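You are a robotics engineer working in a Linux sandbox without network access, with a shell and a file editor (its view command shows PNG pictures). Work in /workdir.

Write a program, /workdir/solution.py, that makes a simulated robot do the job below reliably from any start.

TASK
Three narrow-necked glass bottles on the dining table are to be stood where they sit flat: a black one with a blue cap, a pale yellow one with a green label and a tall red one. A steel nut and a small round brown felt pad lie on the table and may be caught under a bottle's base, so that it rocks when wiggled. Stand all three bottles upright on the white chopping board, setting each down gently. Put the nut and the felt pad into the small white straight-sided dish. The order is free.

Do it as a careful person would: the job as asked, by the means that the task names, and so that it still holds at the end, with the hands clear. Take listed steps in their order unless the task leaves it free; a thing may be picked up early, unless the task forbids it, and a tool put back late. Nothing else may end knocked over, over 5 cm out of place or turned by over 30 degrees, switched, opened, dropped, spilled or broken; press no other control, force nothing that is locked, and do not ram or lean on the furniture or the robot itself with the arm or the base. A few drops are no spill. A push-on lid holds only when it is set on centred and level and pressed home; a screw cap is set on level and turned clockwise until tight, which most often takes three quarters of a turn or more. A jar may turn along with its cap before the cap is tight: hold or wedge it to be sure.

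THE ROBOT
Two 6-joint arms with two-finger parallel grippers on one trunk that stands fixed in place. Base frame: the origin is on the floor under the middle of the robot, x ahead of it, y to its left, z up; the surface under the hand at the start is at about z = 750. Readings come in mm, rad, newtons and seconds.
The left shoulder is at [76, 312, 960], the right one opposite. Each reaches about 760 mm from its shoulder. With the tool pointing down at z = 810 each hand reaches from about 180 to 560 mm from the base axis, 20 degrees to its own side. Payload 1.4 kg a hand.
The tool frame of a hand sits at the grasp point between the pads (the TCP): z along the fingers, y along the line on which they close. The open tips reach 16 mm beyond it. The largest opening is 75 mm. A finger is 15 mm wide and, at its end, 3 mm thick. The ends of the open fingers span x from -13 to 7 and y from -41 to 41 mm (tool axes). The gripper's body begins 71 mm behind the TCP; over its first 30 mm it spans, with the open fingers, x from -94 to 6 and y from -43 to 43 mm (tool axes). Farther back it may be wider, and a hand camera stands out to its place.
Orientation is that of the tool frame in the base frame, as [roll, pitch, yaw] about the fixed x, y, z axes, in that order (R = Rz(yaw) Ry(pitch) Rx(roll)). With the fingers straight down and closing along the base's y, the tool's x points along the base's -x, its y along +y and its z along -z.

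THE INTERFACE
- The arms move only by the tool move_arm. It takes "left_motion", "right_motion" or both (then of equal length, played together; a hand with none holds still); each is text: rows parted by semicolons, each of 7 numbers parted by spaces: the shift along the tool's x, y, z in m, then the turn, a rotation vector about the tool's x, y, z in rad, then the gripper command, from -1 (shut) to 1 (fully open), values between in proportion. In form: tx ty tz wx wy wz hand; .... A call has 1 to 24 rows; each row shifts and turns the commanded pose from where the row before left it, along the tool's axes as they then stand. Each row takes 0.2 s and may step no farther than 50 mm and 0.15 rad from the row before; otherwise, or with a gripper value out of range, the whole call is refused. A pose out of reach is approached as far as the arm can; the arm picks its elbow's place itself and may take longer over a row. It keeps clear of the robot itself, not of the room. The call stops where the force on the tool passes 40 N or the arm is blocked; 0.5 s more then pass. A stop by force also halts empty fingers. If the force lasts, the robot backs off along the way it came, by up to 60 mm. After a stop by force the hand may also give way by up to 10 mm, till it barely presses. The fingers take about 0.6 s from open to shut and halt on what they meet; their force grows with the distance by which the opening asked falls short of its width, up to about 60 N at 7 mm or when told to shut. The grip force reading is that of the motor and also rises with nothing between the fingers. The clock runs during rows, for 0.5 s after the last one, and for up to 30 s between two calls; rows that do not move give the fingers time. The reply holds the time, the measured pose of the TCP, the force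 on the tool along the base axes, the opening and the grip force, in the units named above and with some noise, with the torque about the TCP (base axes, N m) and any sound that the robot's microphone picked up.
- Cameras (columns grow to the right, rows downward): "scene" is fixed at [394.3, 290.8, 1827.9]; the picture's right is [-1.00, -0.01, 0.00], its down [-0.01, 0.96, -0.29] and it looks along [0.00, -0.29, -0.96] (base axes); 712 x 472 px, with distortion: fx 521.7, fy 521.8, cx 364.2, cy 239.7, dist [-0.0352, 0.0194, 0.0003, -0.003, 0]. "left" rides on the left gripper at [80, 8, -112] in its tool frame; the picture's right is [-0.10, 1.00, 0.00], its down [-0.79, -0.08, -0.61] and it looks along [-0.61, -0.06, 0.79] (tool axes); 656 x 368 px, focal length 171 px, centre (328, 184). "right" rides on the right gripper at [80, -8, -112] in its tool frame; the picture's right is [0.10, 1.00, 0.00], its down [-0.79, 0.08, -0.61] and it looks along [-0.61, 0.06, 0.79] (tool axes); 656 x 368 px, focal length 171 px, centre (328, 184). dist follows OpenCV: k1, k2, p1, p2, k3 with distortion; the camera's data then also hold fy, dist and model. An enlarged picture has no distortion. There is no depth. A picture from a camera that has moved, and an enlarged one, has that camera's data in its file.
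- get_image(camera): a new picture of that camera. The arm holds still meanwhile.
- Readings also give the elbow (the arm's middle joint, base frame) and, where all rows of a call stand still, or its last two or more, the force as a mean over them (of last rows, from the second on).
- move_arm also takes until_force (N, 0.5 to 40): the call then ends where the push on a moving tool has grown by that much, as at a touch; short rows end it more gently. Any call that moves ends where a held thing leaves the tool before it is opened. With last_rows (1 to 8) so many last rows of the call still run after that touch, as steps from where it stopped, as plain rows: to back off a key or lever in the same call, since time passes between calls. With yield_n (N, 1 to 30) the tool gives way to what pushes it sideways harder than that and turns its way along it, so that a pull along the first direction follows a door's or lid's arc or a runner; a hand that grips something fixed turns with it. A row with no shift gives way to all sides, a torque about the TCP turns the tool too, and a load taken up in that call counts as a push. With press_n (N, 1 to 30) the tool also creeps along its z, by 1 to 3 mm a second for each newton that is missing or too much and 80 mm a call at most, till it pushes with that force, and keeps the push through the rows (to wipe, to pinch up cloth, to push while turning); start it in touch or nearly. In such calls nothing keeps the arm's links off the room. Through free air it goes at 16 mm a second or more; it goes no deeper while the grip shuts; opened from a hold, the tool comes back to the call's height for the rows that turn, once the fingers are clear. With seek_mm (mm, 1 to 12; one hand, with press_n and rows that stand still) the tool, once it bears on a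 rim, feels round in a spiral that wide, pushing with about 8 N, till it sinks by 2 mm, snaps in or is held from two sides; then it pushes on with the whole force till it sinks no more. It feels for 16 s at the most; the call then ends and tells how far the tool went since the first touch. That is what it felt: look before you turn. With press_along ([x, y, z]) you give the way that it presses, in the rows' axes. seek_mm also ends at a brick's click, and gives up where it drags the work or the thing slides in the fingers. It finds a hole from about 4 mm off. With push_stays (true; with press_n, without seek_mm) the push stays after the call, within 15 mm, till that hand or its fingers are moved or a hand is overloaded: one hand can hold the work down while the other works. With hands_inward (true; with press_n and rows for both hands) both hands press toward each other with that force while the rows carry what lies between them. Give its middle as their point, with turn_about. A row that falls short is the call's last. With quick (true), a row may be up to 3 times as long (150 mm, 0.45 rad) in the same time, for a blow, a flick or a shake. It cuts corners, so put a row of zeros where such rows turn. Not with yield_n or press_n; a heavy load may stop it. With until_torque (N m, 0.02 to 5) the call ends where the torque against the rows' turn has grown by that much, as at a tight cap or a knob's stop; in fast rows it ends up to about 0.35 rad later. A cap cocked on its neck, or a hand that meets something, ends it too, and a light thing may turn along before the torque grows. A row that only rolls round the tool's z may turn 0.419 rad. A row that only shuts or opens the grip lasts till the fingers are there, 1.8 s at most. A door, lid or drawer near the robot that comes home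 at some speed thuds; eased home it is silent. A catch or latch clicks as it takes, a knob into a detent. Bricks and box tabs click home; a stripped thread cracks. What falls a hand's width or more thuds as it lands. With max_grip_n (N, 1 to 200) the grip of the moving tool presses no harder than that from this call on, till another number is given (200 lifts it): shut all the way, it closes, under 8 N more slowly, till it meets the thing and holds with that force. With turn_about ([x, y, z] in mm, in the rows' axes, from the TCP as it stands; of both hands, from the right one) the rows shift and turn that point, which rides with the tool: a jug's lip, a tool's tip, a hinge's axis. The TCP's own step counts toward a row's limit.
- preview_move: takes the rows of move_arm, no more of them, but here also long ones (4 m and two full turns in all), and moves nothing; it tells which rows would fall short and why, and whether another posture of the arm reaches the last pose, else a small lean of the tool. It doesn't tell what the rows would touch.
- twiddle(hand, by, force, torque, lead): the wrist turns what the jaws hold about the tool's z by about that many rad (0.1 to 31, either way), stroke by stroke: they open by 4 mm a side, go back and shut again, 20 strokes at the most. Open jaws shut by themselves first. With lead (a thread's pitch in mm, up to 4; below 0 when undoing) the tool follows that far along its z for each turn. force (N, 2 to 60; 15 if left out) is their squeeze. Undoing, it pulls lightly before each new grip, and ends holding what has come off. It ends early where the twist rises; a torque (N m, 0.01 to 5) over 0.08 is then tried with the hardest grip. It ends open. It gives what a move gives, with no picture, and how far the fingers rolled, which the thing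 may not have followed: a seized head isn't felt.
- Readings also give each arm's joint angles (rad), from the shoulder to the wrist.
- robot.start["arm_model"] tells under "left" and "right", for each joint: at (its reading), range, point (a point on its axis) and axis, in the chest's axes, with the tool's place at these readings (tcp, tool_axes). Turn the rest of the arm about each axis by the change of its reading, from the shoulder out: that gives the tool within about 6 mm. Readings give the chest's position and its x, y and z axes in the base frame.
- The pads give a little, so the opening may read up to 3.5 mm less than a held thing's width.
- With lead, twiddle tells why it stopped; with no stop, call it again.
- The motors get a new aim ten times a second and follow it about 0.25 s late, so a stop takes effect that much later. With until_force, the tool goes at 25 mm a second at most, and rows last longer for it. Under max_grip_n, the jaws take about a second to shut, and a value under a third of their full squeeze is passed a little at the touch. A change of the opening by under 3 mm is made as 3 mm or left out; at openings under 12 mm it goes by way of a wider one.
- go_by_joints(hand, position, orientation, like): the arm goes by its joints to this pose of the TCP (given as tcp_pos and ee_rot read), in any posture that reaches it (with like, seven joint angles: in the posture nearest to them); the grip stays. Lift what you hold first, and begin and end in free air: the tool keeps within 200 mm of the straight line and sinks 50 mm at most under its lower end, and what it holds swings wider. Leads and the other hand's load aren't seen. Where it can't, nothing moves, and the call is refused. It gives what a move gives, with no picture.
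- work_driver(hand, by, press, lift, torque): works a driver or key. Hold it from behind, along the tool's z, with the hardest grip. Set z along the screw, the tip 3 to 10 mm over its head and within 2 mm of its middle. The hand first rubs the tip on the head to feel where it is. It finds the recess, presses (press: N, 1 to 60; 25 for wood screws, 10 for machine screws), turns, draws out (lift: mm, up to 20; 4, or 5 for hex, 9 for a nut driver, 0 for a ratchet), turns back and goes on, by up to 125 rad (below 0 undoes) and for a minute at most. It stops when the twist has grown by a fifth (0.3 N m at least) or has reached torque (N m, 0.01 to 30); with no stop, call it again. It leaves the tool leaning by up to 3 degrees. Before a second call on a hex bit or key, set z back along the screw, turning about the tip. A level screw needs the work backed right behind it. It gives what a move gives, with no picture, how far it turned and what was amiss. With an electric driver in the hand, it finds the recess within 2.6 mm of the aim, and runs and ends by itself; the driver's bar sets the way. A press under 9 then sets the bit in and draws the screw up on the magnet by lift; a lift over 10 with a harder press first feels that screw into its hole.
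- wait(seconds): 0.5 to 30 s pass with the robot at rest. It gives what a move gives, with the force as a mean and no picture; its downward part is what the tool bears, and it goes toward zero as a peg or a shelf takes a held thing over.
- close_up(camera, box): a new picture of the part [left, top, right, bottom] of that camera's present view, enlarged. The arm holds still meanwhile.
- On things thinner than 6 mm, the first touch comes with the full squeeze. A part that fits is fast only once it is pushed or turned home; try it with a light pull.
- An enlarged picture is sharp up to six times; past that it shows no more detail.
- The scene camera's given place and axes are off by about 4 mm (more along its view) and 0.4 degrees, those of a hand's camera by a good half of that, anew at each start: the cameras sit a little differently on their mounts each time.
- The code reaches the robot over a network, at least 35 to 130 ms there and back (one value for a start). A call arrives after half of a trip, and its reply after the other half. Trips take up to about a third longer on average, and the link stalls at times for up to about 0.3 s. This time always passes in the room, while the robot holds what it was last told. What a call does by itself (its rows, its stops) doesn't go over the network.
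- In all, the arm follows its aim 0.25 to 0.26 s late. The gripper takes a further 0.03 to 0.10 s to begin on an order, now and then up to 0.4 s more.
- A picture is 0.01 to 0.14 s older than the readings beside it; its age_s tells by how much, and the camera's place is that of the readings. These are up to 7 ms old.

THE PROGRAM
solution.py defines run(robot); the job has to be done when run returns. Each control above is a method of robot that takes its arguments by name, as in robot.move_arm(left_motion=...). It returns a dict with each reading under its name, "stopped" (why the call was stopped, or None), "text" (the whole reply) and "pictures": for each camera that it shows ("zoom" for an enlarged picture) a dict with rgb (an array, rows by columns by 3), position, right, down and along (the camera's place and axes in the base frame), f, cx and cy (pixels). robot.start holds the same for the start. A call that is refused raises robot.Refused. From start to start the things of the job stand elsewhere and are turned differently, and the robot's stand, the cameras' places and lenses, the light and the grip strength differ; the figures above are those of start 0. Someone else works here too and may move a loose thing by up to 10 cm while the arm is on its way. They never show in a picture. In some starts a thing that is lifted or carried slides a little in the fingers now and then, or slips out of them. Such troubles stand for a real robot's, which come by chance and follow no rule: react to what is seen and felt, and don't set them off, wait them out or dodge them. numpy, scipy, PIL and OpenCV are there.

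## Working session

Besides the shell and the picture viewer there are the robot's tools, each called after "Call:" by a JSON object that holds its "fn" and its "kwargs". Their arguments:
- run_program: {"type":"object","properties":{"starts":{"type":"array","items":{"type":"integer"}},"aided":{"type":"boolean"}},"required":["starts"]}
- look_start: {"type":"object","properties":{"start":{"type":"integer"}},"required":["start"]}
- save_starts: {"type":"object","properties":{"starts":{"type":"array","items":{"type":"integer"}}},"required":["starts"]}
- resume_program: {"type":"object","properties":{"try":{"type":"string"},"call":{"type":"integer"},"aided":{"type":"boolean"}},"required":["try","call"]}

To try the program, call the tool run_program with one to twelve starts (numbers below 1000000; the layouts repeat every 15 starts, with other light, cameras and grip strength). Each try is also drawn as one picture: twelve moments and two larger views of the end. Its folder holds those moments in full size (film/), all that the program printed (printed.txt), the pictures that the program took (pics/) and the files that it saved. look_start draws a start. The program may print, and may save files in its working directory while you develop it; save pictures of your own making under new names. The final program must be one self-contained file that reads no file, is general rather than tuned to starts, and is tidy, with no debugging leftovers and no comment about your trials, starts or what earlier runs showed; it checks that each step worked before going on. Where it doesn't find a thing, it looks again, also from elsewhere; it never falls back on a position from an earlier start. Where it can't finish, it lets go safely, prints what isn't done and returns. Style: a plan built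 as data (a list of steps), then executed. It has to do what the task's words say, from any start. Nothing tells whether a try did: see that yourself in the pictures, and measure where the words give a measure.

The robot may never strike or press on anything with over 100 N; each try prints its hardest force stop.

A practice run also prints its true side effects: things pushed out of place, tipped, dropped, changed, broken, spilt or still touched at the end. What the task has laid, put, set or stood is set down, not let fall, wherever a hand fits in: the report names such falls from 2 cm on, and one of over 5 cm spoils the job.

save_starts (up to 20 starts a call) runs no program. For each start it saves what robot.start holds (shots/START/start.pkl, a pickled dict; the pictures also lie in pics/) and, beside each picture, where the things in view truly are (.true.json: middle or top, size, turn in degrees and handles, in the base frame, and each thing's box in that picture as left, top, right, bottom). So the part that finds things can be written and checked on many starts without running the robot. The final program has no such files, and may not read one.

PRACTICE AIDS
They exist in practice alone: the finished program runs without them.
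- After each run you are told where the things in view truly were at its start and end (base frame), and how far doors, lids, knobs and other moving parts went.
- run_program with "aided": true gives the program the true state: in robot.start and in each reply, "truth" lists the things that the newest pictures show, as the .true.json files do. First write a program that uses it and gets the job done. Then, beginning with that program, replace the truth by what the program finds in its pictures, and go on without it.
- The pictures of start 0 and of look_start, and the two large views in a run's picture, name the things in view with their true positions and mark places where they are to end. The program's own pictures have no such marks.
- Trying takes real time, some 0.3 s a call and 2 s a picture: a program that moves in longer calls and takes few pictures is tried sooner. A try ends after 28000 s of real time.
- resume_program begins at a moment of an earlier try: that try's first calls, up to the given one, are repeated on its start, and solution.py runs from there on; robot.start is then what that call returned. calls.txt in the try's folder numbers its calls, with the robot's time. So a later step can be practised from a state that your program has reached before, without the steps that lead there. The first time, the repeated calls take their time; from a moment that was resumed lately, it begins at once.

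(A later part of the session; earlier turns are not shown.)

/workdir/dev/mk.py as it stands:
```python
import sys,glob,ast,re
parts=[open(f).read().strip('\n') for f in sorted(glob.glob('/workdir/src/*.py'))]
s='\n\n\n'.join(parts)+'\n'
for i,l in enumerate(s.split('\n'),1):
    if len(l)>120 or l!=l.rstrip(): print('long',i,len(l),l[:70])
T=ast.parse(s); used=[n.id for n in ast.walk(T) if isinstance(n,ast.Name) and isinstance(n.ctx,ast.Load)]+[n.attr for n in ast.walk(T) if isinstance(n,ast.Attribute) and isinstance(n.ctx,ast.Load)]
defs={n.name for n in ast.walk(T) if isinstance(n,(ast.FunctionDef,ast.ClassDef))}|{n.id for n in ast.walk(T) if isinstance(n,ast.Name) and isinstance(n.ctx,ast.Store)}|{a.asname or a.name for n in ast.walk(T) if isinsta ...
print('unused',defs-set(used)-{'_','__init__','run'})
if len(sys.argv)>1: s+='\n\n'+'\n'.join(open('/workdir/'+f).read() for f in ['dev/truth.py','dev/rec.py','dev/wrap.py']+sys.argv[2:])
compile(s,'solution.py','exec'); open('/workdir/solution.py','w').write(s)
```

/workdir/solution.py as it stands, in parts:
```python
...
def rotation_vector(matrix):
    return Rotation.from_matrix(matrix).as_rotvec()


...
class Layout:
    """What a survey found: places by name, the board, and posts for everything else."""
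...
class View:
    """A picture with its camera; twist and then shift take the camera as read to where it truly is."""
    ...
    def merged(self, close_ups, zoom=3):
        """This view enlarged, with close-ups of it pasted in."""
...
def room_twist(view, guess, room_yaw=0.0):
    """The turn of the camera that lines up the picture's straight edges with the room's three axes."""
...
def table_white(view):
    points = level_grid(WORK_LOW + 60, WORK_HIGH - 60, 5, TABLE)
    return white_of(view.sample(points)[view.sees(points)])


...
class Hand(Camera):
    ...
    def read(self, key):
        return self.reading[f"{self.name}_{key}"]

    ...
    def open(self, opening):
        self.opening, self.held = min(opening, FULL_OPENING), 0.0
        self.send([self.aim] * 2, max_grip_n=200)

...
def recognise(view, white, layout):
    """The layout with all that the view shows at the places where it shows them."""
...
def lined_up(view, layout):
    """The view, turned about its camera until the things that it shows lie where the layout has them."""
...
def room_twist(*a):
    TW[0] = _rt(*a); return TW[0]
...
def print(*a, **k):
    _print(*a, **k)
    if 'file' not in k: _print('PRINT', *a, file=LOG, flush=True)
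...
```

```bash
cd /workdir; cat src/10_head.py src/40_cam.py src/45_match.py src/50_find.py src/52_camera.py
```

```text
"""Stand three bottles on the chopping board and put the nut and the felt pad in the dish.

The fixed camera surveys the table, a planner turns the survey into a list of steps, and
each step is guided by a hand camera and checked afterwards.  Units: mm, rad, base frame.
"""
import copy
import itertools
from collections import namedtuple

import cv2
import numpy as np
from scipy import ndimage
from scipy.optimize import least_squares
from scipy.spatial.transform import Rotation, Slerp

UP = np.array([0.0, 0.0, 1.0])
TABLE = 750.0

Bottle = namedtuple("Bottle", "radius height fill weight cap_colour liquid_colour")
BOTTLES = {"black bottle": Bottle(25, 170, 65, 3.3, "blue", "black"),
           "yellow bottle": Bottle(28, 190, 75, 3.9, "black", "yellow"),
           "red bottle": Bottle(34, 250, 110, 6.0, "yellow", "red")}
Small = namedtuple("Small", "radius height width")
SMALLS = {"felt pad": Small(10.6, 4, 21), "nut": Small(7.5, 6.5, 13)}
CAP_RADIUS, CAP_HEIGHT = 15.7, 16.3
BOARD_HALF, BOARD_HEIGHT = np.array([140.0, 100.0]), 11.0
BOARD_HOLE = 98.0  # the hand hole lies beyond this, along the board from its middle
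DISH_RADIUS, DISH_HEIGHT, DISH_FLOOR = 42.0, 45.0, 6.0
CLUTTER_HEIGHT = 100.0  # allowed for other things on the table


class Trouble(Exception):
    """A step did not work out."""


def unit(v):
    return v / np.linalg.norm(v, axis=-1, keepdims=True)


def rotation(vector):
    return Rotation.from_rotvec(vector).as_matrix()


def rotation_vector(matrix):
    return Rotation.from_matrix(matrix).as_rotvec()


def at_height(xy, z):
    xy = np.asarray(xy, float)[..., :2]
    return np.concatenate([xy, np.broadcast_to(z, xy.shape[:-1])[..., None]], -1)


def heading(angle):
    return np.stack([np.cos(angle), np.sin(angle)], -1)


# ---------------------------------------------------------------- pictures

class View:
    """A picture with its camera; twist and then shift take the camera as read to where it truly is."""

    def __init__(self, picture, twist=np.eye(3), shift=np.zeros(3)):
        self.rgb = np.ascontiguousarray(picture["rgb"])
        self.position = twist @ np.asarray(picture["position"], float) + shift
        self.axes = np.array([picture[key] for key in ("right", "down", "along")], float) @ twist.T
        self.focal = np.array([picture["f"], picture.get("fy", picture["f"])], float)
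        self.centre = np.array([picture["cx"], picture["cy"]], float) - 0.5
        self.dist = np.asarray(picture.get("dist", np.zeros(5)), float)
        self.size = np.array(self.rgb.shape[1::-1])

    def project(self, points):
        local = (np.asarray(points) - self.position) @ self.axes.T
        x, y = np.moveaxis(local[..., :2] / np.maximum(local[..., 2:], 1e-3), -1, 0)
        k1, k2, p1, p2, k3 = self.dist
        r2 = np.minimum(x * x + y * y, 2.0)
        radial = 1 + r2 * (k1 + r2 * (k2 + r2 * k3))
        return np.stack([x * radial + 2 * p1 * x * y + p2 * (r2 + 2 * x * x),
                         y * radial + 2 * p2 * x * y + p1 * (r2 + 2 * y * y)], -1) * self.focal + self.centre

    def rays(self, pixels):
        flat = (np.reshape(pixels, (-1, 1, 2)) - self.centre) / self.focal
        flat = cv2.undistortPoints(flat, np.eye(3), self.dist).reshape(np.shape(pixels))
        return at_height(flat, 1.0) @ self.axes

    def on_level(self, pixels, z):
        rays = self.rays(pixels)
        return self.position + rays * (z - self.position[2]) / rays[..., 2:]

    def sees(self, points, border=0):
        pixels = self.project(points)
        return np.all((pixels >= border) & (pixels <= self.size - 1 - border), -1)

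    def sample(self, points):
        """The picture's colours at a grid of points (rows, columns, 3)."""
        pixels = np.clip(self.project(points), -1e4, 1e4).astype(np.float32)
        middle = pixels[len(pixels) // 2, pixels.shape[1] // 2 - 1:][:2]
        blur = np.clip(0.4 * np.linalg.norm(middle[0] - middle[1]), 0.1, 2.5)
        return cv2.remap(cv2.GaussianBlur(self.rgb.astype(np.float32), (0, 0), blur), pixels, None, cv2.INTER_LINEAR,
                         borderMode=cv2.BORDER_REPLICATE)

    def merged(self, close_ups, zoom=3):
        """This view enlarged, with close-ups of it pasted in."""
        large = copy.copy(self)
        large.rgb = cv2.resize(self.rgb, None, fx=zoom, fy=zoom, interpolation=cv2.INTER_CUBIC)
        large.focal, large.centre, large.size = self.focal * zoom, (self.centre + 0.5) * zoom - 0.5, self.size * zoom
        coarse = (np.stack(np.meshgrid(*map(np.arange, self.size // 4)), -1) + 0.5) * 4 - 0.5
        points = self.position + self.rays(coarse)
        for part in close_ups:
            pixels = cv2.resize(part.project(points).astype(np.float32), large.size)
            inside = cv2.inRange(pixels, (2, 2), (float(part.size[0] - 3), float(part.size[1] - 3)))
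            sharp = cv2.remap(part.rgb, pixels, None, cv2.INTER_LINEAR)
            exposure = np.array(cv2.mean(large.rgb, inside)) / np.maximum(cv2.mean(sharp, inside), 1)
            cv2.copyTo(cv2.multiply(sharp, tuple(exposure)), inside, large.rgb)
        return large

    def box_around(self, point, reach, zoom=6.0):
        """Box for a close-up that shows everything within reach of a point."""
        pixels = self.project(point + reach * np.concatenate([np.eye(3), -np.eye(3), self.axes, -self.axes]))
        low, high = pixels.min(0), pixels.max(0)
        half = np.clip(((high - low) / self.size).max(), 1 / zoom, 1) * self.size / 2
        middle = np.clip((low + high) / 2, half, self.size - half)
        return [int(round(v)) for v in (*(middle - half), *(middle + half))]


def room_twist(view, guess, room_yaw=0.0):
    """The turn of the camera that lines up the picture's straight edges with the room's three axes."""
    grey = (16 * np.sqrt(cv2.cvtColor(view.rgb, cv2.COLOR_RGB2GRAY).astype(np.float32))).astype(np.uint8)
    found = cv2.createLineSegmentDetector(cv2.LSD_REFINE_STD, 1.0).detect(grey)[0]
    ends = np.zeros((0, 2, 2)) if found is None else found.reshape(-1, 2, 2).astype(float)
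    length = np.linalg.norm(ends[:, 0] - ends[:, 1], axis=1)
    middle = ends.mean(1) / view.size
    keep = (length > 14) & ~((abs(middle[:, 0] - 0.5) < 0.22) & (middle[:, 1] > 0.55))
    if keep.sum() < 20:
        return guess
    rays, length = view.rays(ends[keep]), length[keep]
    room = rotation(room_yaw * UP).T

    def misses(turn):
        normals = np.cross(rays.mean(1)[:, None], room @ rotation(turn))
        normals /= np.linalg.norm(normals @ view.axes[:2].T, axis=-1, keepdims=True)
        return abs(np.einsum("nkj,nj->nk", normals, rays[:, 0])).min(1) * view.focal[0]

    turn = rotation_vector(guess)
    for angle, loss in ((0.06, "cauchy"), (0.03, "cauchy"), (0.015, "arctan"), (0.008, "arctan")):
        scale = np.maximum(angle * length / 2, 0.25)
        turn += least_squares(lambda change: misses(turn + change) / scale, np.zeros(3), x_scale=0.05, loss=loss).x
    return rotation(turn)


def ramp(value, zero, one):
    return np.clip((value - zero) / (one - zero), 0, 1)


def level_grid(low, high, step, z):
    rows, columns = (np.arange(a, b + step / 2, step) for a, b in zip(low[:2], high[:2]))
    return at_height(np.stack(np.meshgrid(rows, columns, indexing="ij"), -1), z)


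def white_of(rgb):
    """The colour of the brightest pale parts among some pixels."""
    rgb = rgb.reshape(-1, 3)
    palest = rgb.min(1)
    return np.maximum(np.median(rgb[palest >= np.percentile(palest, 95)], 0), 120) + 4


def colours(rgb, white):
    """For each colour that matters, how much each pixel is of it (0 to 1)."""
    r, g, b = np.moveaxis((rgb + 4) / white, -1, 0).astype(np.float32)
    warm, sunny = np.log(r / g), np.log(g / b)
    neutral = ramp(abs(warm), 0.18, 0.1) * ramp(abs(sunny), 0.33, 0.2)
    return {"white": neutral * ramp(g, 0.4, 0.6),
            "wood": ramp(warm, 0.06, 0.13) * ramp(warm, 0.9, 0.7) * ramp(sunny - warm, 0.35, 0.2) * ramp(g, 0.9, 0.75),
            "blue": ramp(b - r, 0.03, 0.08) * ramp(sunny, 0.02, -0.03),
            "black": neutral * ramp(g, 0.85, 0.72) * ramp(b - r, 0.1, 0.05),
            "yellow": ramp(sunny - 1.3 * np.maximum(warm, 0), 0.02, 0.1) * ramp(sunny, 0.04, 0.1) * ramp(g, 0.08, 0.15),
            "red": ramp(warm - sunny, 0.2, 0.4)}


def squared_gradient(rgb, blur):
    """The colour gradient (row + i column), squared; hue weighs more than brightness, which shadows change."""
    smooth = cv2.GaussianBlur(np.log(rgb + 12), (0, 0), blur)
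    smooth -= 0.7 * smooth.mean(-1, keepdims=True)
    return ((cv2.Sobel(smooth, -1, 0, 1) + 1j * cv2.Sobel(smooth, -1, 1, 0)) ** 2).sum(-1)


def edge_field(rgb, blur, floor):
    """Squared gradients whose size levels off at 1, from floor times the common size on."""
    field = squared_gradient(rgb, blur)
    return field / (abs(field) + floor * np.percentile(abs(field), 40) + 1e-5)


def correlate(image, kernel):
    return cv2.filter2D(np.ascontiguousarray(image, np.float32), -1, kernel, borderType=cv2.BORDER_CONSTANT)


def outline_match(field, outline):
    """How well the edges follow a closed outline (complex: row + i column) laid round each pixel."""
    reach = int(abs(outline).max()) + 2
    normals = 1j * (np.roll(outline, 1) - np.roll(outline, -1))
    kernel = np.zeros((2 * reach + 1,) * 2, complex)
    cells = np.rint(outline + reach * (1 + 1j))
    np.add.at(kernel, (cells.real.astype(int), cells.imag.astype(int)), normals**2 / abs(normals) / abs(normals).sum())
    return correlate(field.real, kernel.real) + correlate(field.imag, kernel.imag)


def ring_mean(image, inner, outer):
    """The mean over a ring (radii in pixels) round each pixel."""
    distance = np.hypot(*np.mgrid[-int(outer):int(outer) + 1, -int(outer):int(outer) + 1])
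    ring = (distance >= inner) & (distance <= outer)
    return correlate(image, ring / ring.sum())


def shape_mean(image, outline):
    """The mean within an outline round each pixel."""
    reach = int(abs(outline).max()) + 2
    corners = np.rint(np.stack([outline.imag, outline.real], -1) + reach).astype(np.int32)
    shape = cv2.fillPoly(np.zeros((2 * reach + 1,) * 2), [corners], 1)
    return correlate(image, shape / shape.sum())


def circle(radius):
    return radius * np.exp(2j * np.pi * np.arange(240) / 240)


Found = namedtuple("Found", "point score")


def best_of(points, score):
    index = np.unravel_index(score.argmax(), score.shape)
    return Found(points[index], float(score[index]))


# ---------------------------------------------------------------- finding things

WORK_LOW, WORK_HIGH = np.array([220.0, -560.0]), np.array([840.0, 560.0])  # the part of the table within reach


def table_white(view):
    points = level_grid(WORK_LOW + 60, WORK_HIGH - 60, 5, TABLE)
    return white_of(view.sample(points)[view.sees(points)])


def find_board(view, white):
    """A white oblong with wood round it and in its hand hole.  With the hole hidden, neither end is used."""
    step = 4.0
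    points = level_grid(WORK_LOW, WORK_HIGH + 60, step, TABLE + BOARD_HEIGHT / 2)
    colour = colours(view.sample(points), white)
    evidence = (colour["white"] - colour["wood"]) * view.sees(points)
    offsets = level_grid((-200, -200), (200, 200), step, 0)
    found = []
    for yaw in np.radians(np.arange(0, 360, 3)):
        u, v, _ = np.moveaxis(offsets @ rotation(yaw * UP), -1, 0)
        outside = np.maximum(abs(u) - BOARD_HALF[0], abs(v) - BOARD_HALF[1])
        kernel = np.clip(-outside / step, -1, 1) * np.where(abs(outside) < 20, 1, 0.15 * (outside < 0))
        kernel[np.hypot((u - BOARD_HOLE - 14) / 12, v / 38) < 1] = -2
        centre, score = best_of(points, correlate(evidence, kernel / abs(kernel).sum()))
        found.append((score, yaw, centre))
    score, yaw, centre = max(found, key=lambda candidate: candidate[0])
    hole = level_grid((BOARD_HOLE + 8, -24), (BOARD_HOLE + 20, 24), 2, 0) @ rotation(yaw * UP).T
    at_hole, opposite = (colours(view.sample(centre + end * hole), white)["wood"].mean() for end in (1, -1))
    return Found(Board(centre[:2], yaw, BOARD_HALF[0] if at_hole - opposite > 0.3 else BOARD_HOLE), score)


def find_bottle(view, white, bottle):
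    """The round top of a cap of the right colour, over a liquid of the right colour."""
    step = 1.6
    points = level_grid(WORK_LOW, WORK_HIGH, step, TABLE + BOARD_HEIGHT / 2 + bottle.height)
    rgb, radius = view.sample(points), CAP_RADIUS / step
    edges = edge_field(rgb, 0.6, 6)
    score = outline_match(edges, circle(radius)) - 0.3 * ring_mean(abs(edges), 0, 0.6 * radius)
    score *= ramp(ring_mean(colours(rgb, white)[bottle.cap_colour], 0, 0.8 * radius), 0.2, 0.8)
    if bottle.liquid_colour != "black":
        liquid = colours(view.sample(at_height(points, TABLE + bottle.fill)), white)[bottle.liquid_colour]
        score *= 0.5 + 0.5 * ramp(ring_mean(liquid, 0, bottle.radius / step), 0.1, 0.35)
    return best_of(points, score * view.sees(points))


def find_dish(view, white):
    """A round rim with white inside it and mostly not outside."""
    step = 1.6
    points = level_grid(WORK_LOW - 60, WORK_HIGH + 60, step, TABLE + DISH_HEIGHT)
    rgb, radius = view.sample(points), DISH_RADIUS / step
    pale = colours(rgb, white)["white"]
    score = outline_match(edge_field(rgb, 1.0, 6), circle(radius))
    score *= ramp(ring_mean(pale, 0.75 * radius, radius), 0.1, 0.5)
    score -= 0.3 * ring_mean(pale, 1.1 * radius, 1.3 * radius)
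    return best_of(points, score * view.sees(points))


def small_match(edges, name, scale):
    """The felt pad is a plain disc and the nut a ring; scale is in pixels a millimetre."""
    if name == "nut":
        return (outline_match(edges, circle(6.8 * scale)) + outline_match(edges, circle(3.3 * scale))) / 2
    return outline_match(edges, circle(SMALLS[name].radius * scale)) - 0.3 * ring_mean(abs(edges), 0, 8 * scale)


def find_small(view, white, name):
    """The nut or the pad from afar, where what lies round it counts too."""
    step, small = 0.6, SMALLS[name]
    points = level_grid(WORK_LOW, WORK_HIGH, step, TABLE + small.height)
    rgb = view.sample(points)
    score, colour = small_match(edge_field(rgb, 0.7 / step, 3), name, 1 / step), colours(rgb, white)
    ground = ring_mean(colour["wood"] + colour["white"], (small.radius + 3) / step, (small.radius + 12) / step)
    score *= ramp(ground, 0.2, 0.55)
    if name == "nut":
        hole, face, beyond = (ring_mean(np.log(rgb + 12), a / step, b / step) for a, b in ((0, 2), (4.2, 6), (8, 10)))
        score *= ramp((unit(face - hole + 1e-4) * unit(face - beyond + 1e-4)).sum(-1), -2.0, 0.0)
    else:
        score *= ramp(ring_mean(colour["wood"], 0, 8 / step), -0.5, 0.5)
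    return best_of(points, score * view.sees(points))


def best_size(view, points, match):
    """The best match over a range of sizes; a thing that looks larger is that much nearer."""
    found = []
    for size in np.arange(0.88, 1.15, 0.02):
        point, score = best_of(points, match(size) * view.sees(points))
        found.append(Found(view.position + (point - view.position) / size, score))
    return max(found, key=lambda candidate: candidate.score)


def find_small_close(view, top, name, reach):
    """The top of the nut or the pad, near where it is expected."""
    step = 0.4
    points = level_grid(top - reach - 14, top + reach + 14, step, top[2])
    edges = edge_field(view.sample(points), 0.7 / step, 3)
    return best_size(view, points, lambda size: small_match(edges, name, size / step))


def find_clutter(view, white, layout):
    """Posts that cover whatever else stands on the table."""
    step = 5.0
    points = level_grid(WORK_LOW, WORK_HIGH + 60, step, TABLE + 20)
    other = (cv2.GaussianBlur(colours(view.sample(points), white)["wood"], (0, 0), 1.0) < 0.4) & view.sees(points)
    other[:np.argmax(other.mean(1) < 0.5) + 4] = False
    if layout.board:
        other &= layout.off_board(points[..., :2]) > 25
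    for x, y, radius, top in layout.posts():
        for z in np.linspace(TABLE, top, 6):
            seen_at = view.on_level(view.project([x, y, z]), TABLE + 20)
            other &= np.linalg.norm(points - seen_at, axis=-1) > 1.25 * radius + 10
    posts, room = [], ndimage.distance_transform_edt(other) * step
    while room.max() > 14 and len(posts) < 60:
        centre, radius = best_of(points, room)
        posts.append((*centre[:2], radius, TABLE + CLUTTER_HEIGHT))
        room[np.linalg.norm(points - centre, axis=-1) < radius + step] = 0
    return np.array(posts).reshape(-1, 4)


def find_cap(view, top, colour, reach, shaded=False):
    """The top of a cap seen from the side, near where it is expected; its width tells the distance."""
    step, middle = 0.4, top - CAP_HEIGHT / 2 * UP
    ahead = unit(middle - view.position)
    right = unit(np.cross(ahead, UP))
    plane = np.array([np.cross(ahead, right), right])
    points = middle + level_grid((-reach - 15, -reach - 25), (reach + 15, reach + 25), step, 0)[..., :2] @ plane
    rgb = view.sample(points)
    r, g, b = np.moveaxis(np.log(rgb + 6), -1, 0)
    if colour == "yellow":
        like = np.maximum(ramp(g - b - 1.3 * (r - g), 0.1, 0.3), shaded * ramp(r, 3.7, 3.2))
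    else:
        like = ramp(r, 4.3, 3.7) * ramp(rgb[..., 0] - 1.3 * rgb[..., 2], 14, 7)
    rim = CAP_RADIUS * heading(np.linspace(0, 2 * np.pi, 60))
    rays = np.concatenate([at_height(rim, z) for z in (-CAP_HEIGHT / 2, CAP_HEIGHT / 2)]) + middle - view.position
    flat = rays @ plane.T / (rays @ ahead)[:, None] * np.linalg.norm(middle - view.position) / step
    hull = cv2.convexHull(flat.astype(np.float32))[:, 0]
    outline = along_path([*hull, hull[0]], 0.7)[:-1] @ [1, 1j]
    edges, score = edge_field(rgb, 1.0, 0.5), 0
    for scale in np.linspace(0.88, 1.16, 8):
        inside, around = (shape_mean(like, size * scale * outline) for size in (0.85, 1.4))
        match = outline_match(edges, scale * outline) * ramp(inside, 0.2, 0.9)
        score = np.maximum(score, match + (inside - around) / 4)
    score[:, :50] = score[:, -50:] = score[:20] = score[-20:] = 0
    row, column = np.unravel_index((score * view.sees(points)).argmax(), score.shape)
    band = slice(row - 10, row + 11)
    sharpness = np.sqrt(np.median(np.maximum(0, -squared_gradient(rgb, 1.0).real[band]), 0))
    rise = np.convolve(like[band].mean(0), np.repeat([1, -1], 5) / 5, "same")
    sides = []
    for side in (-1, 1):
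        columns = np.clip(column + side * np.arange(28, 54), 0, len(rise) - 1)
        sides.append(points[row, columns[(np.sqrt(sharpness) * (0.4 - side * rise))[columns].argmax()]])
    ray = np.mean(sides, 0) - view.position
    distance = CAP_RADIUS / np.sin(np.arccos(unit(ray) @ unit(sides[0] - view.position)))
    return Found(view.position + distance * unit(ray) + CAP_HEIGHT / 2 * UP, score[row, column])


def find_rim(view, centre, reach):
    """The dish from close by: its rim is a thin bright ring, whose size tells the distance."""
    step, radius = 0.5, DISH_RADIUS - 1.5
    points = level_grid(centre - reach - 50, centre + reach + 50, step, centre[2])
    brightness = cv2.GaussianBlur(np.log(view.sample(points).min(-1) + 12), (0, 0), 1.0)
    ridge = ramp(cv2.morphologyEx(brightness, cv2.MORPH_TOPHAT, np.ones((11, 11))), 0.03, 0.15)

    def match(size):
        inner, rim, outer = (ring_mean(ridge, (r - 1) * size / step, (r + 1) * size / step)
                             for r in (radius - 4, radius, radius + 4))
        return rim - (inner + outer) / 2

    return best_size(view, points, match)


# ---------------------------------------------------------------- cameras

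class Camera:
    """Takes pictures; what derives from it says how the camera's readings are to be corrected."""

    def __init__(self, robot, name):
        self.robot, self.name = robot, name

    def correction(self):
        raise NotImplementedError

    def picture(self):
        return self.robot.get_image(camera=self.name)["pictures"][self.name]

    def view(self, picture):
        return View(picture, *self.correction())

    def close_up(self, box):
        return self.view(self.robot.close_up(camera=self.name, box=box)["pictures"]["zoom"])

    def panorama(self, view):
        """The view, three times as sharp where it shows the part of the table within reach."""
        pixels = view.project(level_grid(WORK_LOW, WORK_HIGH, 20, TABLE)).reshape(-1, 2)
        size, parts = view.size * 0.345, []
        for cell in itertools.product((0, 0.5, 1), repeat=2):
            corner = (view.size - size) * cell
            if np.all((pixels > corner) & (pixels < corner + size), 1).sum() > 20:
                parts.append(self.close_up([int(v) for v in (*corner, *(corner + size))]))
        return view.merged(parts)


class SceneCamera(Camera):
    """The fixed camera.  What its picture is turned by beyond the play of its mount is the room's own turn."""

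    def __init__(self, robot):
        super().__init__(robot, "scene")
        self.room_yaw, self.twist, self.position = 0.0, np.eye(3), np.zeros(3)

    def level(self):
        """Find out from the room's edges how the camera sits on its mount."""
        view = View(self.picture())
        yaw = rotation_vector(room_twist(view, np.eye(3)))[2]
        self.room_yaw = np.clip(yaw, -0.012, 0.012) - yaw
        self.twist, self.position = room_twist(view, np.eye(3), self.room_yaw), view.position
        if np.linalg.norm(rotation_vector(self.twist)) > 0.03:
            self.twist = np.eye(3)

    def correction(self):
        return self.twist, self.position - self.twist @ self.position

    def look(self):
        return self.view(self.picture())
```

```bash
cd /workdir; cat dev/base.py dev/wrap.py dev/mk.sh; ls runs/026_start340/pics | tail -20; tail -30 runs/026_start340/log.txt | cut -c1-220
```

```text
import pickle,json,time,glob,os
for f in ['src/10_head.py','src/20_kin.py','src/30_plan.py','src/40_cam.py','src/45_match.py','src/50_find.py','dev/truth.py']: exec(open('/workdir/'+f).read())
np.set_printoptions(precision=2,suppress=True,linewidth=190)
def load_pic(run,n):
    f=glob.glob(f'{run}/pics/{n+1:03d}_*.png')[0]
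    p=json.load(open(f[:-4]+'.json')); p['rgb']=cv2.cvtColor(cv2.imread(f),cv2.COLOR_BGR2RGB); return p
def rpose(r,h): return np.array(r[h+'_tcp_pos'],float),Rotation.from_euler('xyz',r[h+'_ee_rot']).as_matrix()
def jac(h,q):
    p,R=arm_points(h,q)[3:]; J=np.zeros((6,6))
    for i in range(6):
        p2,R2=arm_points(h,q+1e-5*np.eye(6)[i])[3:]; J[:3,i]=(p2-p)/1e-5/1000; J[3:,i]=rotation_vector(R2@R.T)/1e-5
    return J
INV={v:k for k,v in TRUE_NAMES.items()}; INV['board']='chopping board'
def runs(*pats):
    out=[]
    for p in pats: out+=sorted(glob.glob(f'/workdir/runs/{p}'),key=lambda r:(r.split('/')[-1][:3],int(r.split('start')[-1])))
    return [r for r in out if os.path.exists(r+'/meta.pkl')]
def meta(run):
    M=pickle.load(open(run+'/meta.pkl','rb')); fs=[f for f in sorted(glob.glob(run+'/pics/*.png')) if not os.path.basename(f).startswith('000')]
    for m,f in zip([m for m in M if m['call'] not in ('move_arm','wait')],fs): m['file']=f
    return M
def pic(m):
    f=m['file']; p=json.load(open(f[:-4]+'.json')); p['rgb']=cv2.cvtColor(cv2.imread(f),cv2.COLOR_BGR2RGB); return p
def montage(ims,cols,name='m0.png',labels=None):
    h=max(i.shape[0] for i in ims); w=max(i.shape[1] for i in ims); rows=-(-len(ims)//cols)
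    out=np.zeros((rows*h,cols*w,3),np.uint8)
    for k,i in enumerate(ims):
        if i.ndim==2: i=np.dstack([i]*3)
        i=np.ascontiguousarray(np.clip(i,0,255).astype(np.uint8))
        if labels: cv2.putText(i,str(labels[k]),(2,11),0,.4,(0,255,0),1)
        out[k//cols*h:k//cols*h+i.shape[0],k%cols*w:k%cols*w+i.shape[1]]=i
    cv2.imwrite('/workdir/'+name,out[...,::-1])
def grid(c,half,step,z):
    a=np.arange(-half,half+step/2,step); return at_height(np.stack(np.meshgrid(c[0]+a,c[1]+a,indexing='ij'),-1),z)
def hand_of(m): return m['kw']['camera']
def hand_views(M):
    """yield (m, twisted View) for the hand pictures, chaining the twist as the program does"""
    tw={h:np.eye(3) for h in ARM_BASE}
    for m in M:
        if 'file' not in m or hand_of(m)=='scene': continue
        h=hand_of(m); p=pic(m)
        if m['call']=='get_image':
            if m['tag'][0] in('cap_far','small_far'): tw[h]=np.eye(3)
            tw[h]=room_twist(View(p),tw[h])
        m['twist']=tw[h]; yield m
def cached(run):
    f=run+'/meta2.pkl'
    if not os.path.exists(f):
        M=meta(run); list(hand_views(M)); pickle.dump(M,open(f,'wb'))
    return pickle.load(open(f,'rb'))
def view_of(m):
    if 'twist' in m: p=np.array(m['last'][hand_of(m)+'_tcp_pos'],float); return View(pic(m),m['twist'],p-m['twist']@p)
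    return View(pic(m))
def tr(m,name): return m['truth'][INV[name]]

def scene_view(m):
    p=pic(m); v0=View(p); T=room_twist(v0,np.eye(3)); return View(p,T,v0.position-T@v0.position)
ALL=('006_start2','008*','009*')
def big_view(M,m):
    v=scene_view(m); k=M.index(m) if False else [x['n'] for x in M].index(m['n']); tiles=[]
    for x in M[k+1:]:
        if x['tag']!='tile' or 'file' not in x: break
        t=View(pic(x)); t.axes=t.axes@(View(pic(m)).axes.T@v.axes); tiles.append(t)
    return v.merged(tiles),len(tiles)
_b=best_of; last={}
def best_of(points,score): last['p'],last['s']=points,score; return _b(points,score)
def false(c,r=30):
    s=last['s']*(np.linalg.norm(last['p'][...,:2]-c[:2],axis=-1)>r); return _b(last['p'],s)
def draw_cyl(im,v,top,r,h,col):
    for z in (0,-h):
        P=v.project(top+at_height(r*heading(np.linspace(0,2*np.pi,50)),z)); cv2.polylines(im,[np.rint(P*16).astype(np.int32)],True,col,1,cv2.LINE_AA,4)
def cross(im,v,p,col):
    u=v.project(p); cv2.drawMarker(im,(int(u[0]),int(u[1])),col,cv2.MARKER_CROSS,14,1)


# ======== dev logging
INV = {v: k for k, v in TRUE_NAMES.items()}
_run = run
R = None
def tru(n):
    t = R.truth.get(INV.get(n, n))
    return '' if t is None else f"{np.r_[t['centre'][:2], t['foot_top_z']].round().astype(int)} t{t['tilt']}"
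CUR = [None]
def st(hand, tag):
    log(f'{R.n:3d} {tag:9s}', hand.tcp, 'e', hand.read_pose()[0]-arm_points(hand.name, hand.goal)[3], f'w {hand.load:.1f} {hand.borne():.1f} op', hand.read('opening'), '|', tru(CUR[0]))
def wrap(cls, name, before=None, after=None):
    f = getattr(cls, name)
    static = isinstance(cls.__dict__[name], staticmethod)
    def g(*a, **k):
        if before: before(*a, **k)
        r = f(*a, **k)
        if after: after(r, *a, **k)
        return r
    setattr(cls, name, staticmethod(g) if static else g)
def _ex(job, s):
    CUR[0] = s.name
    log('==', s.name, s.hand, np.round(np.degrees([v for v in s[2:6] if np.ndim(v) == 0])), s.spot if 1 else '', round(s.cost))
wrap(Job, 'execute', _ex)
def _sv(r, job):
    L = job.layout
    def e(n):
        t = R.truth.get(INV[n]); return '-' if n not in L.places else f'{L.places[n].round().astype(int)}' + (f'{np.linalg.norm(L.places[n]-t["centre"][:2]):.0f}' if t else '')
    log(f'{R.n:3d} SURVEY', *[f'{n[:3]} {e(n)}' for n in ('dish', *THINGS)], 'board', L.board and (L.board.centre, round(np.degrees(L.board.yaw)), int(L.board.back)), 'clutter', len(L.clutter))
def _tag(t):
    def f(*a, **k): R.tag = t
    return f
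wrap(Job, 'survey', _tag('survey'), _sv)
wrap(Job, 'search', lambda job: log('SEARCH', job.missing()))
for fn in ('find_cap', 'find_rim', 'find_small', 'find_small_close', 'find_bottle', 'find_dish', 'find_board'):
    def mk(fn, f=globals()[fn]):
        def g(*a, **k):
            r = f(*a, **k); SC.append(f'{fn[5:8]} {r.score:.2f}'); FOUND[0] = r; return r
        return g
    globals()[fn] = mk(fn)
SC, FOUND = [], [None]
def _flush(*a, **k):
    if SC: log('      scores', *SC); SC.clear()
wrap(Job, 'survey', None, _flush)
def _sg0(job, hand, name, reach, level=True): R.tag = ('sight', name); hand._t0 = hand.target
def _sg(r, job, hand, name, reach, level=True):
    log(f'{R.n:3d} sight', *SC, 'miss', FOUND[0].point-hand._t0, 'rel', (hand.target-hand.tcp)@hand.axes, 'off', (hand.estimate.offsets*1000).round().astype(int), '|', tru(name)); SC.clear()
wrap(Job, 'sight', _sg0, _sg)
wrap(Hand, 'grip', lambda h, *a: st(h, 'at'), lambda r, h, *a: st(h, 'shut'))
wrap(Hand, 'open', lambda h, *a: st(h, 'to open'), lambda r, h, *a: st(h, 'opened'))
wrap(Job, 'take_weight', None, lambda r, h, b: st(h, 'taken'))
wrap(Job, 'touch_down', None, lambda r, h, *a: st(h, 'touched'))
wrap(Load, 'check_slide', _tag('slide'), lambda r, l, h, v: (st(h, f'sl {l.slide:.0f} {SC[-1][4:]} foot {(h.tcp-l.lever)[2]-l.slide:.0f}'), SC.clear()))
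wrap(Job, 'back_off', lambda j, h, s: st(h, 'TROUBLE'), lambda r, j, h, s: st(h, 'backed'))
wrap(Job, 'park', _flush)
EV = []
def ev(hand, kind, *data): EV.append((hand.name, kind, hand.read_joints(), hand.load, R.n, CUR[0], R.truth.get(INV.get(CUR[0])), *data))
_rt = room_twist; TW = [None]
def room_twist(*a):
    TW[0] = _rt(*a); return TW[0]
def _lk0(hand, room_yaw=None): TW[0] = None
wrap(Hand, 'look', _lk0, lambda r, h, room_yaw=None: ev(h, 'look', TW[0]))
wrap(Hand, 'observe', lambda h, p, dn: ev(h, 'observe', (p-h.tcp)@h.axes, dn))
wrap(Hand, 'observe_height', lambda h, z: ev(h, 'height', z))
wrap(Hand, 'travel', None, lambda r, h, *a: ev(h, 'travel'))
wrap(Hand, 'grip', None, lambda r, h, *a: ev(h, 'grip'))
wrap(Load, 'check_slide', None, lambda r, l, h, v: ev(h, 'carry', l.slide))
wrap(Estimate, 'expect', lambda e, p, s: EV.append((id(e), 'expect', np.array(p), s)))
wrap(Hand, '__init__', None, lambda r, h, *a: EV.append((id(h.estimate), 'new', h.name)))
_print = print
def print(*a, **k):
    _print(*a, **k)
    if 'file' not in k: _print('PRINT', *a, file=LOG, flush=True)
def run(robot):
    global R
    R = Rec(robot)
    try: _run(R)
    finally: R.save(); pickle.dump(EV, open('ev.pkl', 'wb'))
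cd /workdir; python3 dev/mk.py "$@"; date
131_zoom.json
131_zoom.png
132_zoom.json
132_zoom.png
133_zoom.json
133_zoom.png
134_zoom.json
134_zoom.png
138_right.json
138_right.png
139_zoom.json
139_zoom.png
140_zoom.json
140_zoom.png
141_zoom.json
141_zoom.png
142_zoom.json
142_zoom.png
143_zoom.json
143_zoom.png
 22 sight cap 1.02 miss [ 1.4 -1.4  0.1] rel [-13.3   1.4  -7.1] off [  7   8   2 -23  18  11] | [ 297 -215  750  940] t0
 22 at        [ 302.  -209.2  925.1] e [-0.9 -0.3  1.7] w 0.0 0.1 op 74.9 | [ 297 -215  750  940] t0
 23 shut      [ 302.7 -209.8  925.8] e [-0.2 -0.9  2.4] w 0.0 0.1 op 31.2 | [ 295 -216  750  941] t1
 25 taken     [ 302.5 -210.3  928.8] e [-0.3 -0.5 -1.9] w 5.3 5.3 op 31.2 | [ 294 -215  750  942] t2
 28 sl 0 0.77 foot 769 [ 303.  -209.8  944.4] e [ 0.4 -1.8 -1.9] w 5.1 5.2 op 31.2 | [ 294 -217  768  960] t1
 32 sl 0 0.84 foot 779 [ 421.  -194.5  954.8] e [-0.2  0.3  4.9] w 5.0 5.0 op 31.2 | [ 411 -205  779  971] t1
 37 sl 0 0.86 foot 769 [ 505.7 -159.7  945.1] e [-0.5  0.3 -3.9] w 5.1 5.1 op 31.2 | [ 496 -169  769  960] t1
 40 sl 0 0.88 foot 770 [ 519.1 -144.4  945.9] e [ 1.7 -1.7 -3.1] w 5.3 5.3 op 31.2 | [ 510 -154  769  960] t1
 44 sl 0 0.90 foot 773 [591.2 -27.3 948.4] e [-0.9 -1.7 -1.5] w 5.5 5.4 op 31.2 | [584 -36 773 964] t1
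 47 to open   [589.5 -22.3 934.1] e [-2.6  2.8 -2.6] w 0.0 1.1 op 31.2 | [582 -31 761 952] t1
 48 opened    [588.6 -23.6 934.5] e [-3.5  1.5 -2.2] w 0.0 1.1 op 60.0 | [581 -29 761 951] t0
 51 sight cap 1.01 miss [-4.6 -1.8 -2.4] rel [-13.9  -2.6  73.2] off [  8   2  -3 -18  19  10] | [581 -29 761 951] t0
 60 SURVEY dis [432 -84]8 bla [448 115]8 yel [587 -24]8 red [721 277]7 fel [ 455 -252]6 nut [345 120]7 board (array([592.,  20.]), 270, 140) clutter 8
      scores boa 0.87 dis 0.92 bot 0.96 bot 0.93 bot 0.98 sma 0.95 sma 0.95
== black bottle left [ 30. -25. -26.] [552.  56.] 3
 63 sight cap 1.02 miss [-1.8 -2.   2.5] rel [-17.7  -2.1  71.5] off [ 11  -1   3 -22  20   7] | [442 110 750 920] t0
 66 sight cap 0.98 miss [-22.5  10.1   0.8] rel [-15.5  -1.5  29. ] off [ 13   3   2 -26  19   7] | [442 110 750 920] t0
 69 sight cap 1.00 miss [ 2.7  0.4 -1.1] rel [-14.6   1.3  -5.3] off [  9  -1   4 -25  20   4] | [442 110 750 920] t0
 70 at        [445.5 115.3 904.4] e [-0.3  1.   0.8] w 0.0 -0.0 op 74.9 | [442 110 750 920] t0
 71 shut      [445.9 115.7 904.5] e [0.1 1.4 0.9] w 0.0 -0.0 op 31.2 | [441 108 750 921] t1
 73 taken     [447.3 115.6 911.6] e [ 1.4 -0.1  2.1] w 4.7 4.7 op 31.2 | [442 108 755 927] t1
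 77 sl 0 0.79 foot 771 [445.3 117.8 925.3] e [-0.5  1.4 -1.6] w 4.3 4.3 op 31.2 | [439 111 770 942] t2
   STOP 78 stopped in row 6 (left hand): the held thing left the tool; the commanded pose is now the measured one
PRINT black bottle: the left hand lost its grip
 79 TROUBLE   [529.1  70.2 962.6] e [ 0.  0. -0.] w 0.0 -0.0 op 0.0 | [346  89 733 814] t95
 79 to open   [529.1  70.2 962.6] e [ 0.  0. -0.] w 0.0 -0.0 op 0.0 | [346  89 733 814] t95
 80 opened    [529.   70.1 962.6] e [-0.1 -0.1 -0. ] w 0.0 -0.0 op 74.9 | [346  89 733 814] t95
 81 backed    [463.6 102.  993. ] e [ 0.8  0.1 -1.2] w 0.0 0.1 op 74.9 | [346  89 733 814] t95
SEARCH {'black bottle'}
      scores boa 0.87 dis 0.91 bot 0.29 bot 0.94 bot 0.98 sma 0.95 sma 0.95 boa 0.52 dis 0.75 bot 0.34 bot 0.21 bot 0.37 sma 0.91 sma 0.91 boa 0.54 dis 0.47 bot 0.33 bot 0.24 bot 0.32 sma 0.67 sma 0.92 boa 0.67 dis 0.86 
```

```bash
cd /workdir; cat > dev/t_hang.py <<'EOF'
import json,glob,time,resource,sys
src=open('/workdir/dev/good_v2.py').read() if len(sys.argv)>1 else open('/workdir/runs/026_start340/solution.py').read().split('# ======== dev logging')[0]
exec(src)
def P(n):
    f=glob.glob(f'runs/026_start340/pics/{n:03d}_*.png')[0]
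    p=json.load(open(f[:-4]+'.json')); p['rgb']=cv2.cvtColor(cv2.imread(f),cv2.COLOR_BGR2RGB); return p
t=time.time()
p=P(138); v=View(p); T=room_twist(v,np.eye(3)); print('twist',rotation_vector(T),time.time()-t)
v=View(p,T,v.position-T@v.position)
parts=[View(P(n),T,v.position-T@v.position) for n in range(139,144)]
print([q.size for q in parts], v.position, v.axes)
big=v.merged(parts); print('merged',time.time()-t,resource.getrusage(0).ru_maxrss/1e3)
cv2.imwrite('m0.png',cv2.resize(big.rgb[...,::-1],None,fx=.5,fy=.5))
w=table_white(big); print(w)
L=recognise(big,w,Layout()); print(L.places,time.time()-t,resource.getrusage(0).ru_maxrss/1e3)
b=lined_up(big,L); print(time.time()-t,resource.getrusage(0).ru_maxrss/1e3)
EOF
timeout 300 python3 dev/t_hang.py; ls -la --time-style=full-iso runs/026_start340/ runs/026_start340/pics | tail -22; ls -la --time-style=full-iso runs/026_start340/pics | head -8; free -m; nproc; cat dev/rec.py
```

```text
twist [ 0. -0. -0.] 0.1467876434326172
[array([656, 368]), array([656, 368]), array([656, 368]), array([656, 368]), array([656, 368])] [ 198.1 -315.3 1148.8] [[-0.   1.  -0. ]
 [ 0.6  0.   0.8]
 [ 0.8  0.  -0.6]]
merged 0.4001750946044922 166.996
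[259.  259.  255.5]
{'dish': array([424. , -82.4]), 'yellow bottle': array([586.8, -25.7]), 'felt pad': array([ 451., -254.]), 'nut': array([341.8, 123.4])} 4.56924843788147 563.396
8.653882503509521 661.496
-rw-r--r-- 1 agent agent    195 1970-01-01 00:00:00.000000000 +0000 130_left.json
-rw-r--r-- 1 agent agent 408332 1970-01-01 00:00:00.000000000 +0000 130_left.png
-rw-r--r-- 1 agent agent    195 1970-01-01 00:00:00.000000000 +0000 131_zoom.json
-rw-r--r-- 1 agent agent 339171 1970-01-01 00:00:00.000000000 +0000 131_zoom.png
-rw-r--r-- 1 agent agent    195 1970-01-01 00:00:00.000000000 +0000 132_zoom.json
-rw-r--r-- 1 agent agent 384345 1970-01-01 00:00:00.000000000 +0000 132_zoom.png
-rw-r--r-- 1 agent agent    195 1970-01-01 00:00:00.000000000 +0000 133_zoom.json
-rw-r--r-- 1 agent agent 332749 1970-01-01 00:00:00.000000000 +0000 133_zoom.png
-rw-r--r-- 1 agent agent    195 1970-01-01 00:00:00.000000000 +0000 134_zoom.json
-rw-r--r-- 1 agent agent 363215 1970-01-01 00:00:00.000000000 +0000 134_zoom.png
-rw-r--r-- 1 agent agent    198 1970-01-01 00:00:00.000000000 +0000 138_right.json
-rw-r--r-- 1 agent agent 379865 1970-01-01 00:00:00.000000000 +0000 138_right.png
-rw-r--r-- 1 agent agent    198 1970-01-01 00:00:00.000000000 +0000 139_zoom.json
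-rw-r--r-- 1 agent agent 301635 1970-01-01 00:00:00.000000000 +0000 139_zoom.png
-rw-r--r-- 1 agent agent    198 1970-01-01 00:00:00.000000000 +0000 140_zoom.json
-rw-r--r-- 1 agent agent 269942 1970-01-01 00:00:00.000000000 +0000 140_zoom.png
-rw-r--r-- 1 agent agent    197 1970-01-01 00:00:00.000000000 +0000 141_zoom.json
-rw-r--r-- 1 agent agent 320807 1970-01-01 00:00:00.000000000 +0000 141_zoom.png
-rw-r--r-- 1 agent agent    199 1970-01-01 00:00:00.000000000 +0000 142_zoom.json
-rw-r--r-- 1 agent agent 285810 1970-01-01 00:00:00.000000000 +0000 142_zoom.png
-rw-r--r-- 1 agent agent    199 1970-01-01 00:00:00.000000000 +0000 143_zoom.json
-rw-r--r-- 1 agent agent 328031 1970-01-01 00:00:00.000000000 +0000 143_zoom.png
total 31896
drwxr-xr-x 2 agent agent   4096 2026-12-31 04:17:08.848150673 +0000 .
drwxr-xr-x 4 agent agent   4096 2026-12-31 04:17:27.810839728 +0000 ..
-rw-r--r-- 1 agent agent    196 1970-01-01 00:00:00.000000000 +0000 000_left.json
-rw-r--r-- 1 agent agent 386149 1970-01-01 00:00:00.000000000 +0000 000_left.png
-rw-r--r-- 1 agent agent    196 1970-01-01 00:00:00.000000000 +0000 000_right.json
-rw-r--r-- 1 agent agent 361732 1970-01-01 00:00:00.000000000 +0000 000_right.png
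-rw-r--r-- 1 agent agent    273 1970-01-01 00:00:00.000000000 +0000 000_scene.json
               total        used        free      shared  buff/cache   available
Mem:            3984         381        3470          13         378        3603
Swap:              0           0           0
2
import pickle, time
np.set_printoptions(precision=1, suppress=True, linewidth=200)
LOG = open('log.txt', 'w')
def log(*a):
    print(*a, file=LOG, flush=True)
class Rec:
    def __init__(self, robot):
        self.r, self.start, self.Refused = robot, robot.start, robot.Refused
        self.n, self.meta, self.tag, self.truth = 0, [], None, {}
        self.last = {k: v for k, v in robot.start.items() if k not in ('pictures', 'arm_model', 'text')}
        self.keep(robot.start); self.spent = {}; self.t0 = time.time()
    def keep(self, r):
        for t in r.get('truth', []): self.truth[t['name']] = t
    def __getattr__(self, name):
        def call(**kw):
            t0 = time.time(); r = getattr(self.r, name)(**kw); self.spent[name] = self.spent.get(name, 0)+time.time()-t0; self.n += 1; self.keep(r)
            if 'time' in r: self.last = {k: v for k, v in r.items() if k not in ('pictures', 'text', 'truth')}
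            self.meta.append(dict(n=self.n, call=name, kw=kw, tag=self.tag, last=self.last, truth=dict(self.truth), text=r['text'][:300] if r['stopped'] else None))
            if r['stopped']: log('   STOP', self.n, r['stopped'])
            snd = [l for l in r['text'].split('\n') if 'sound' in l.lower() or 'heard' in l.lower()]
            if snd: log('   SOUND', self.n, snd)
            return r
        return call
    def save(self):
        log('real', round(time.time()-self.t0), {k: round(v) for k, v in self.spent.items()}, 'calls', self.n)
        pickle.dump(self.meta, open('meta.pkl', 'wb'))
```

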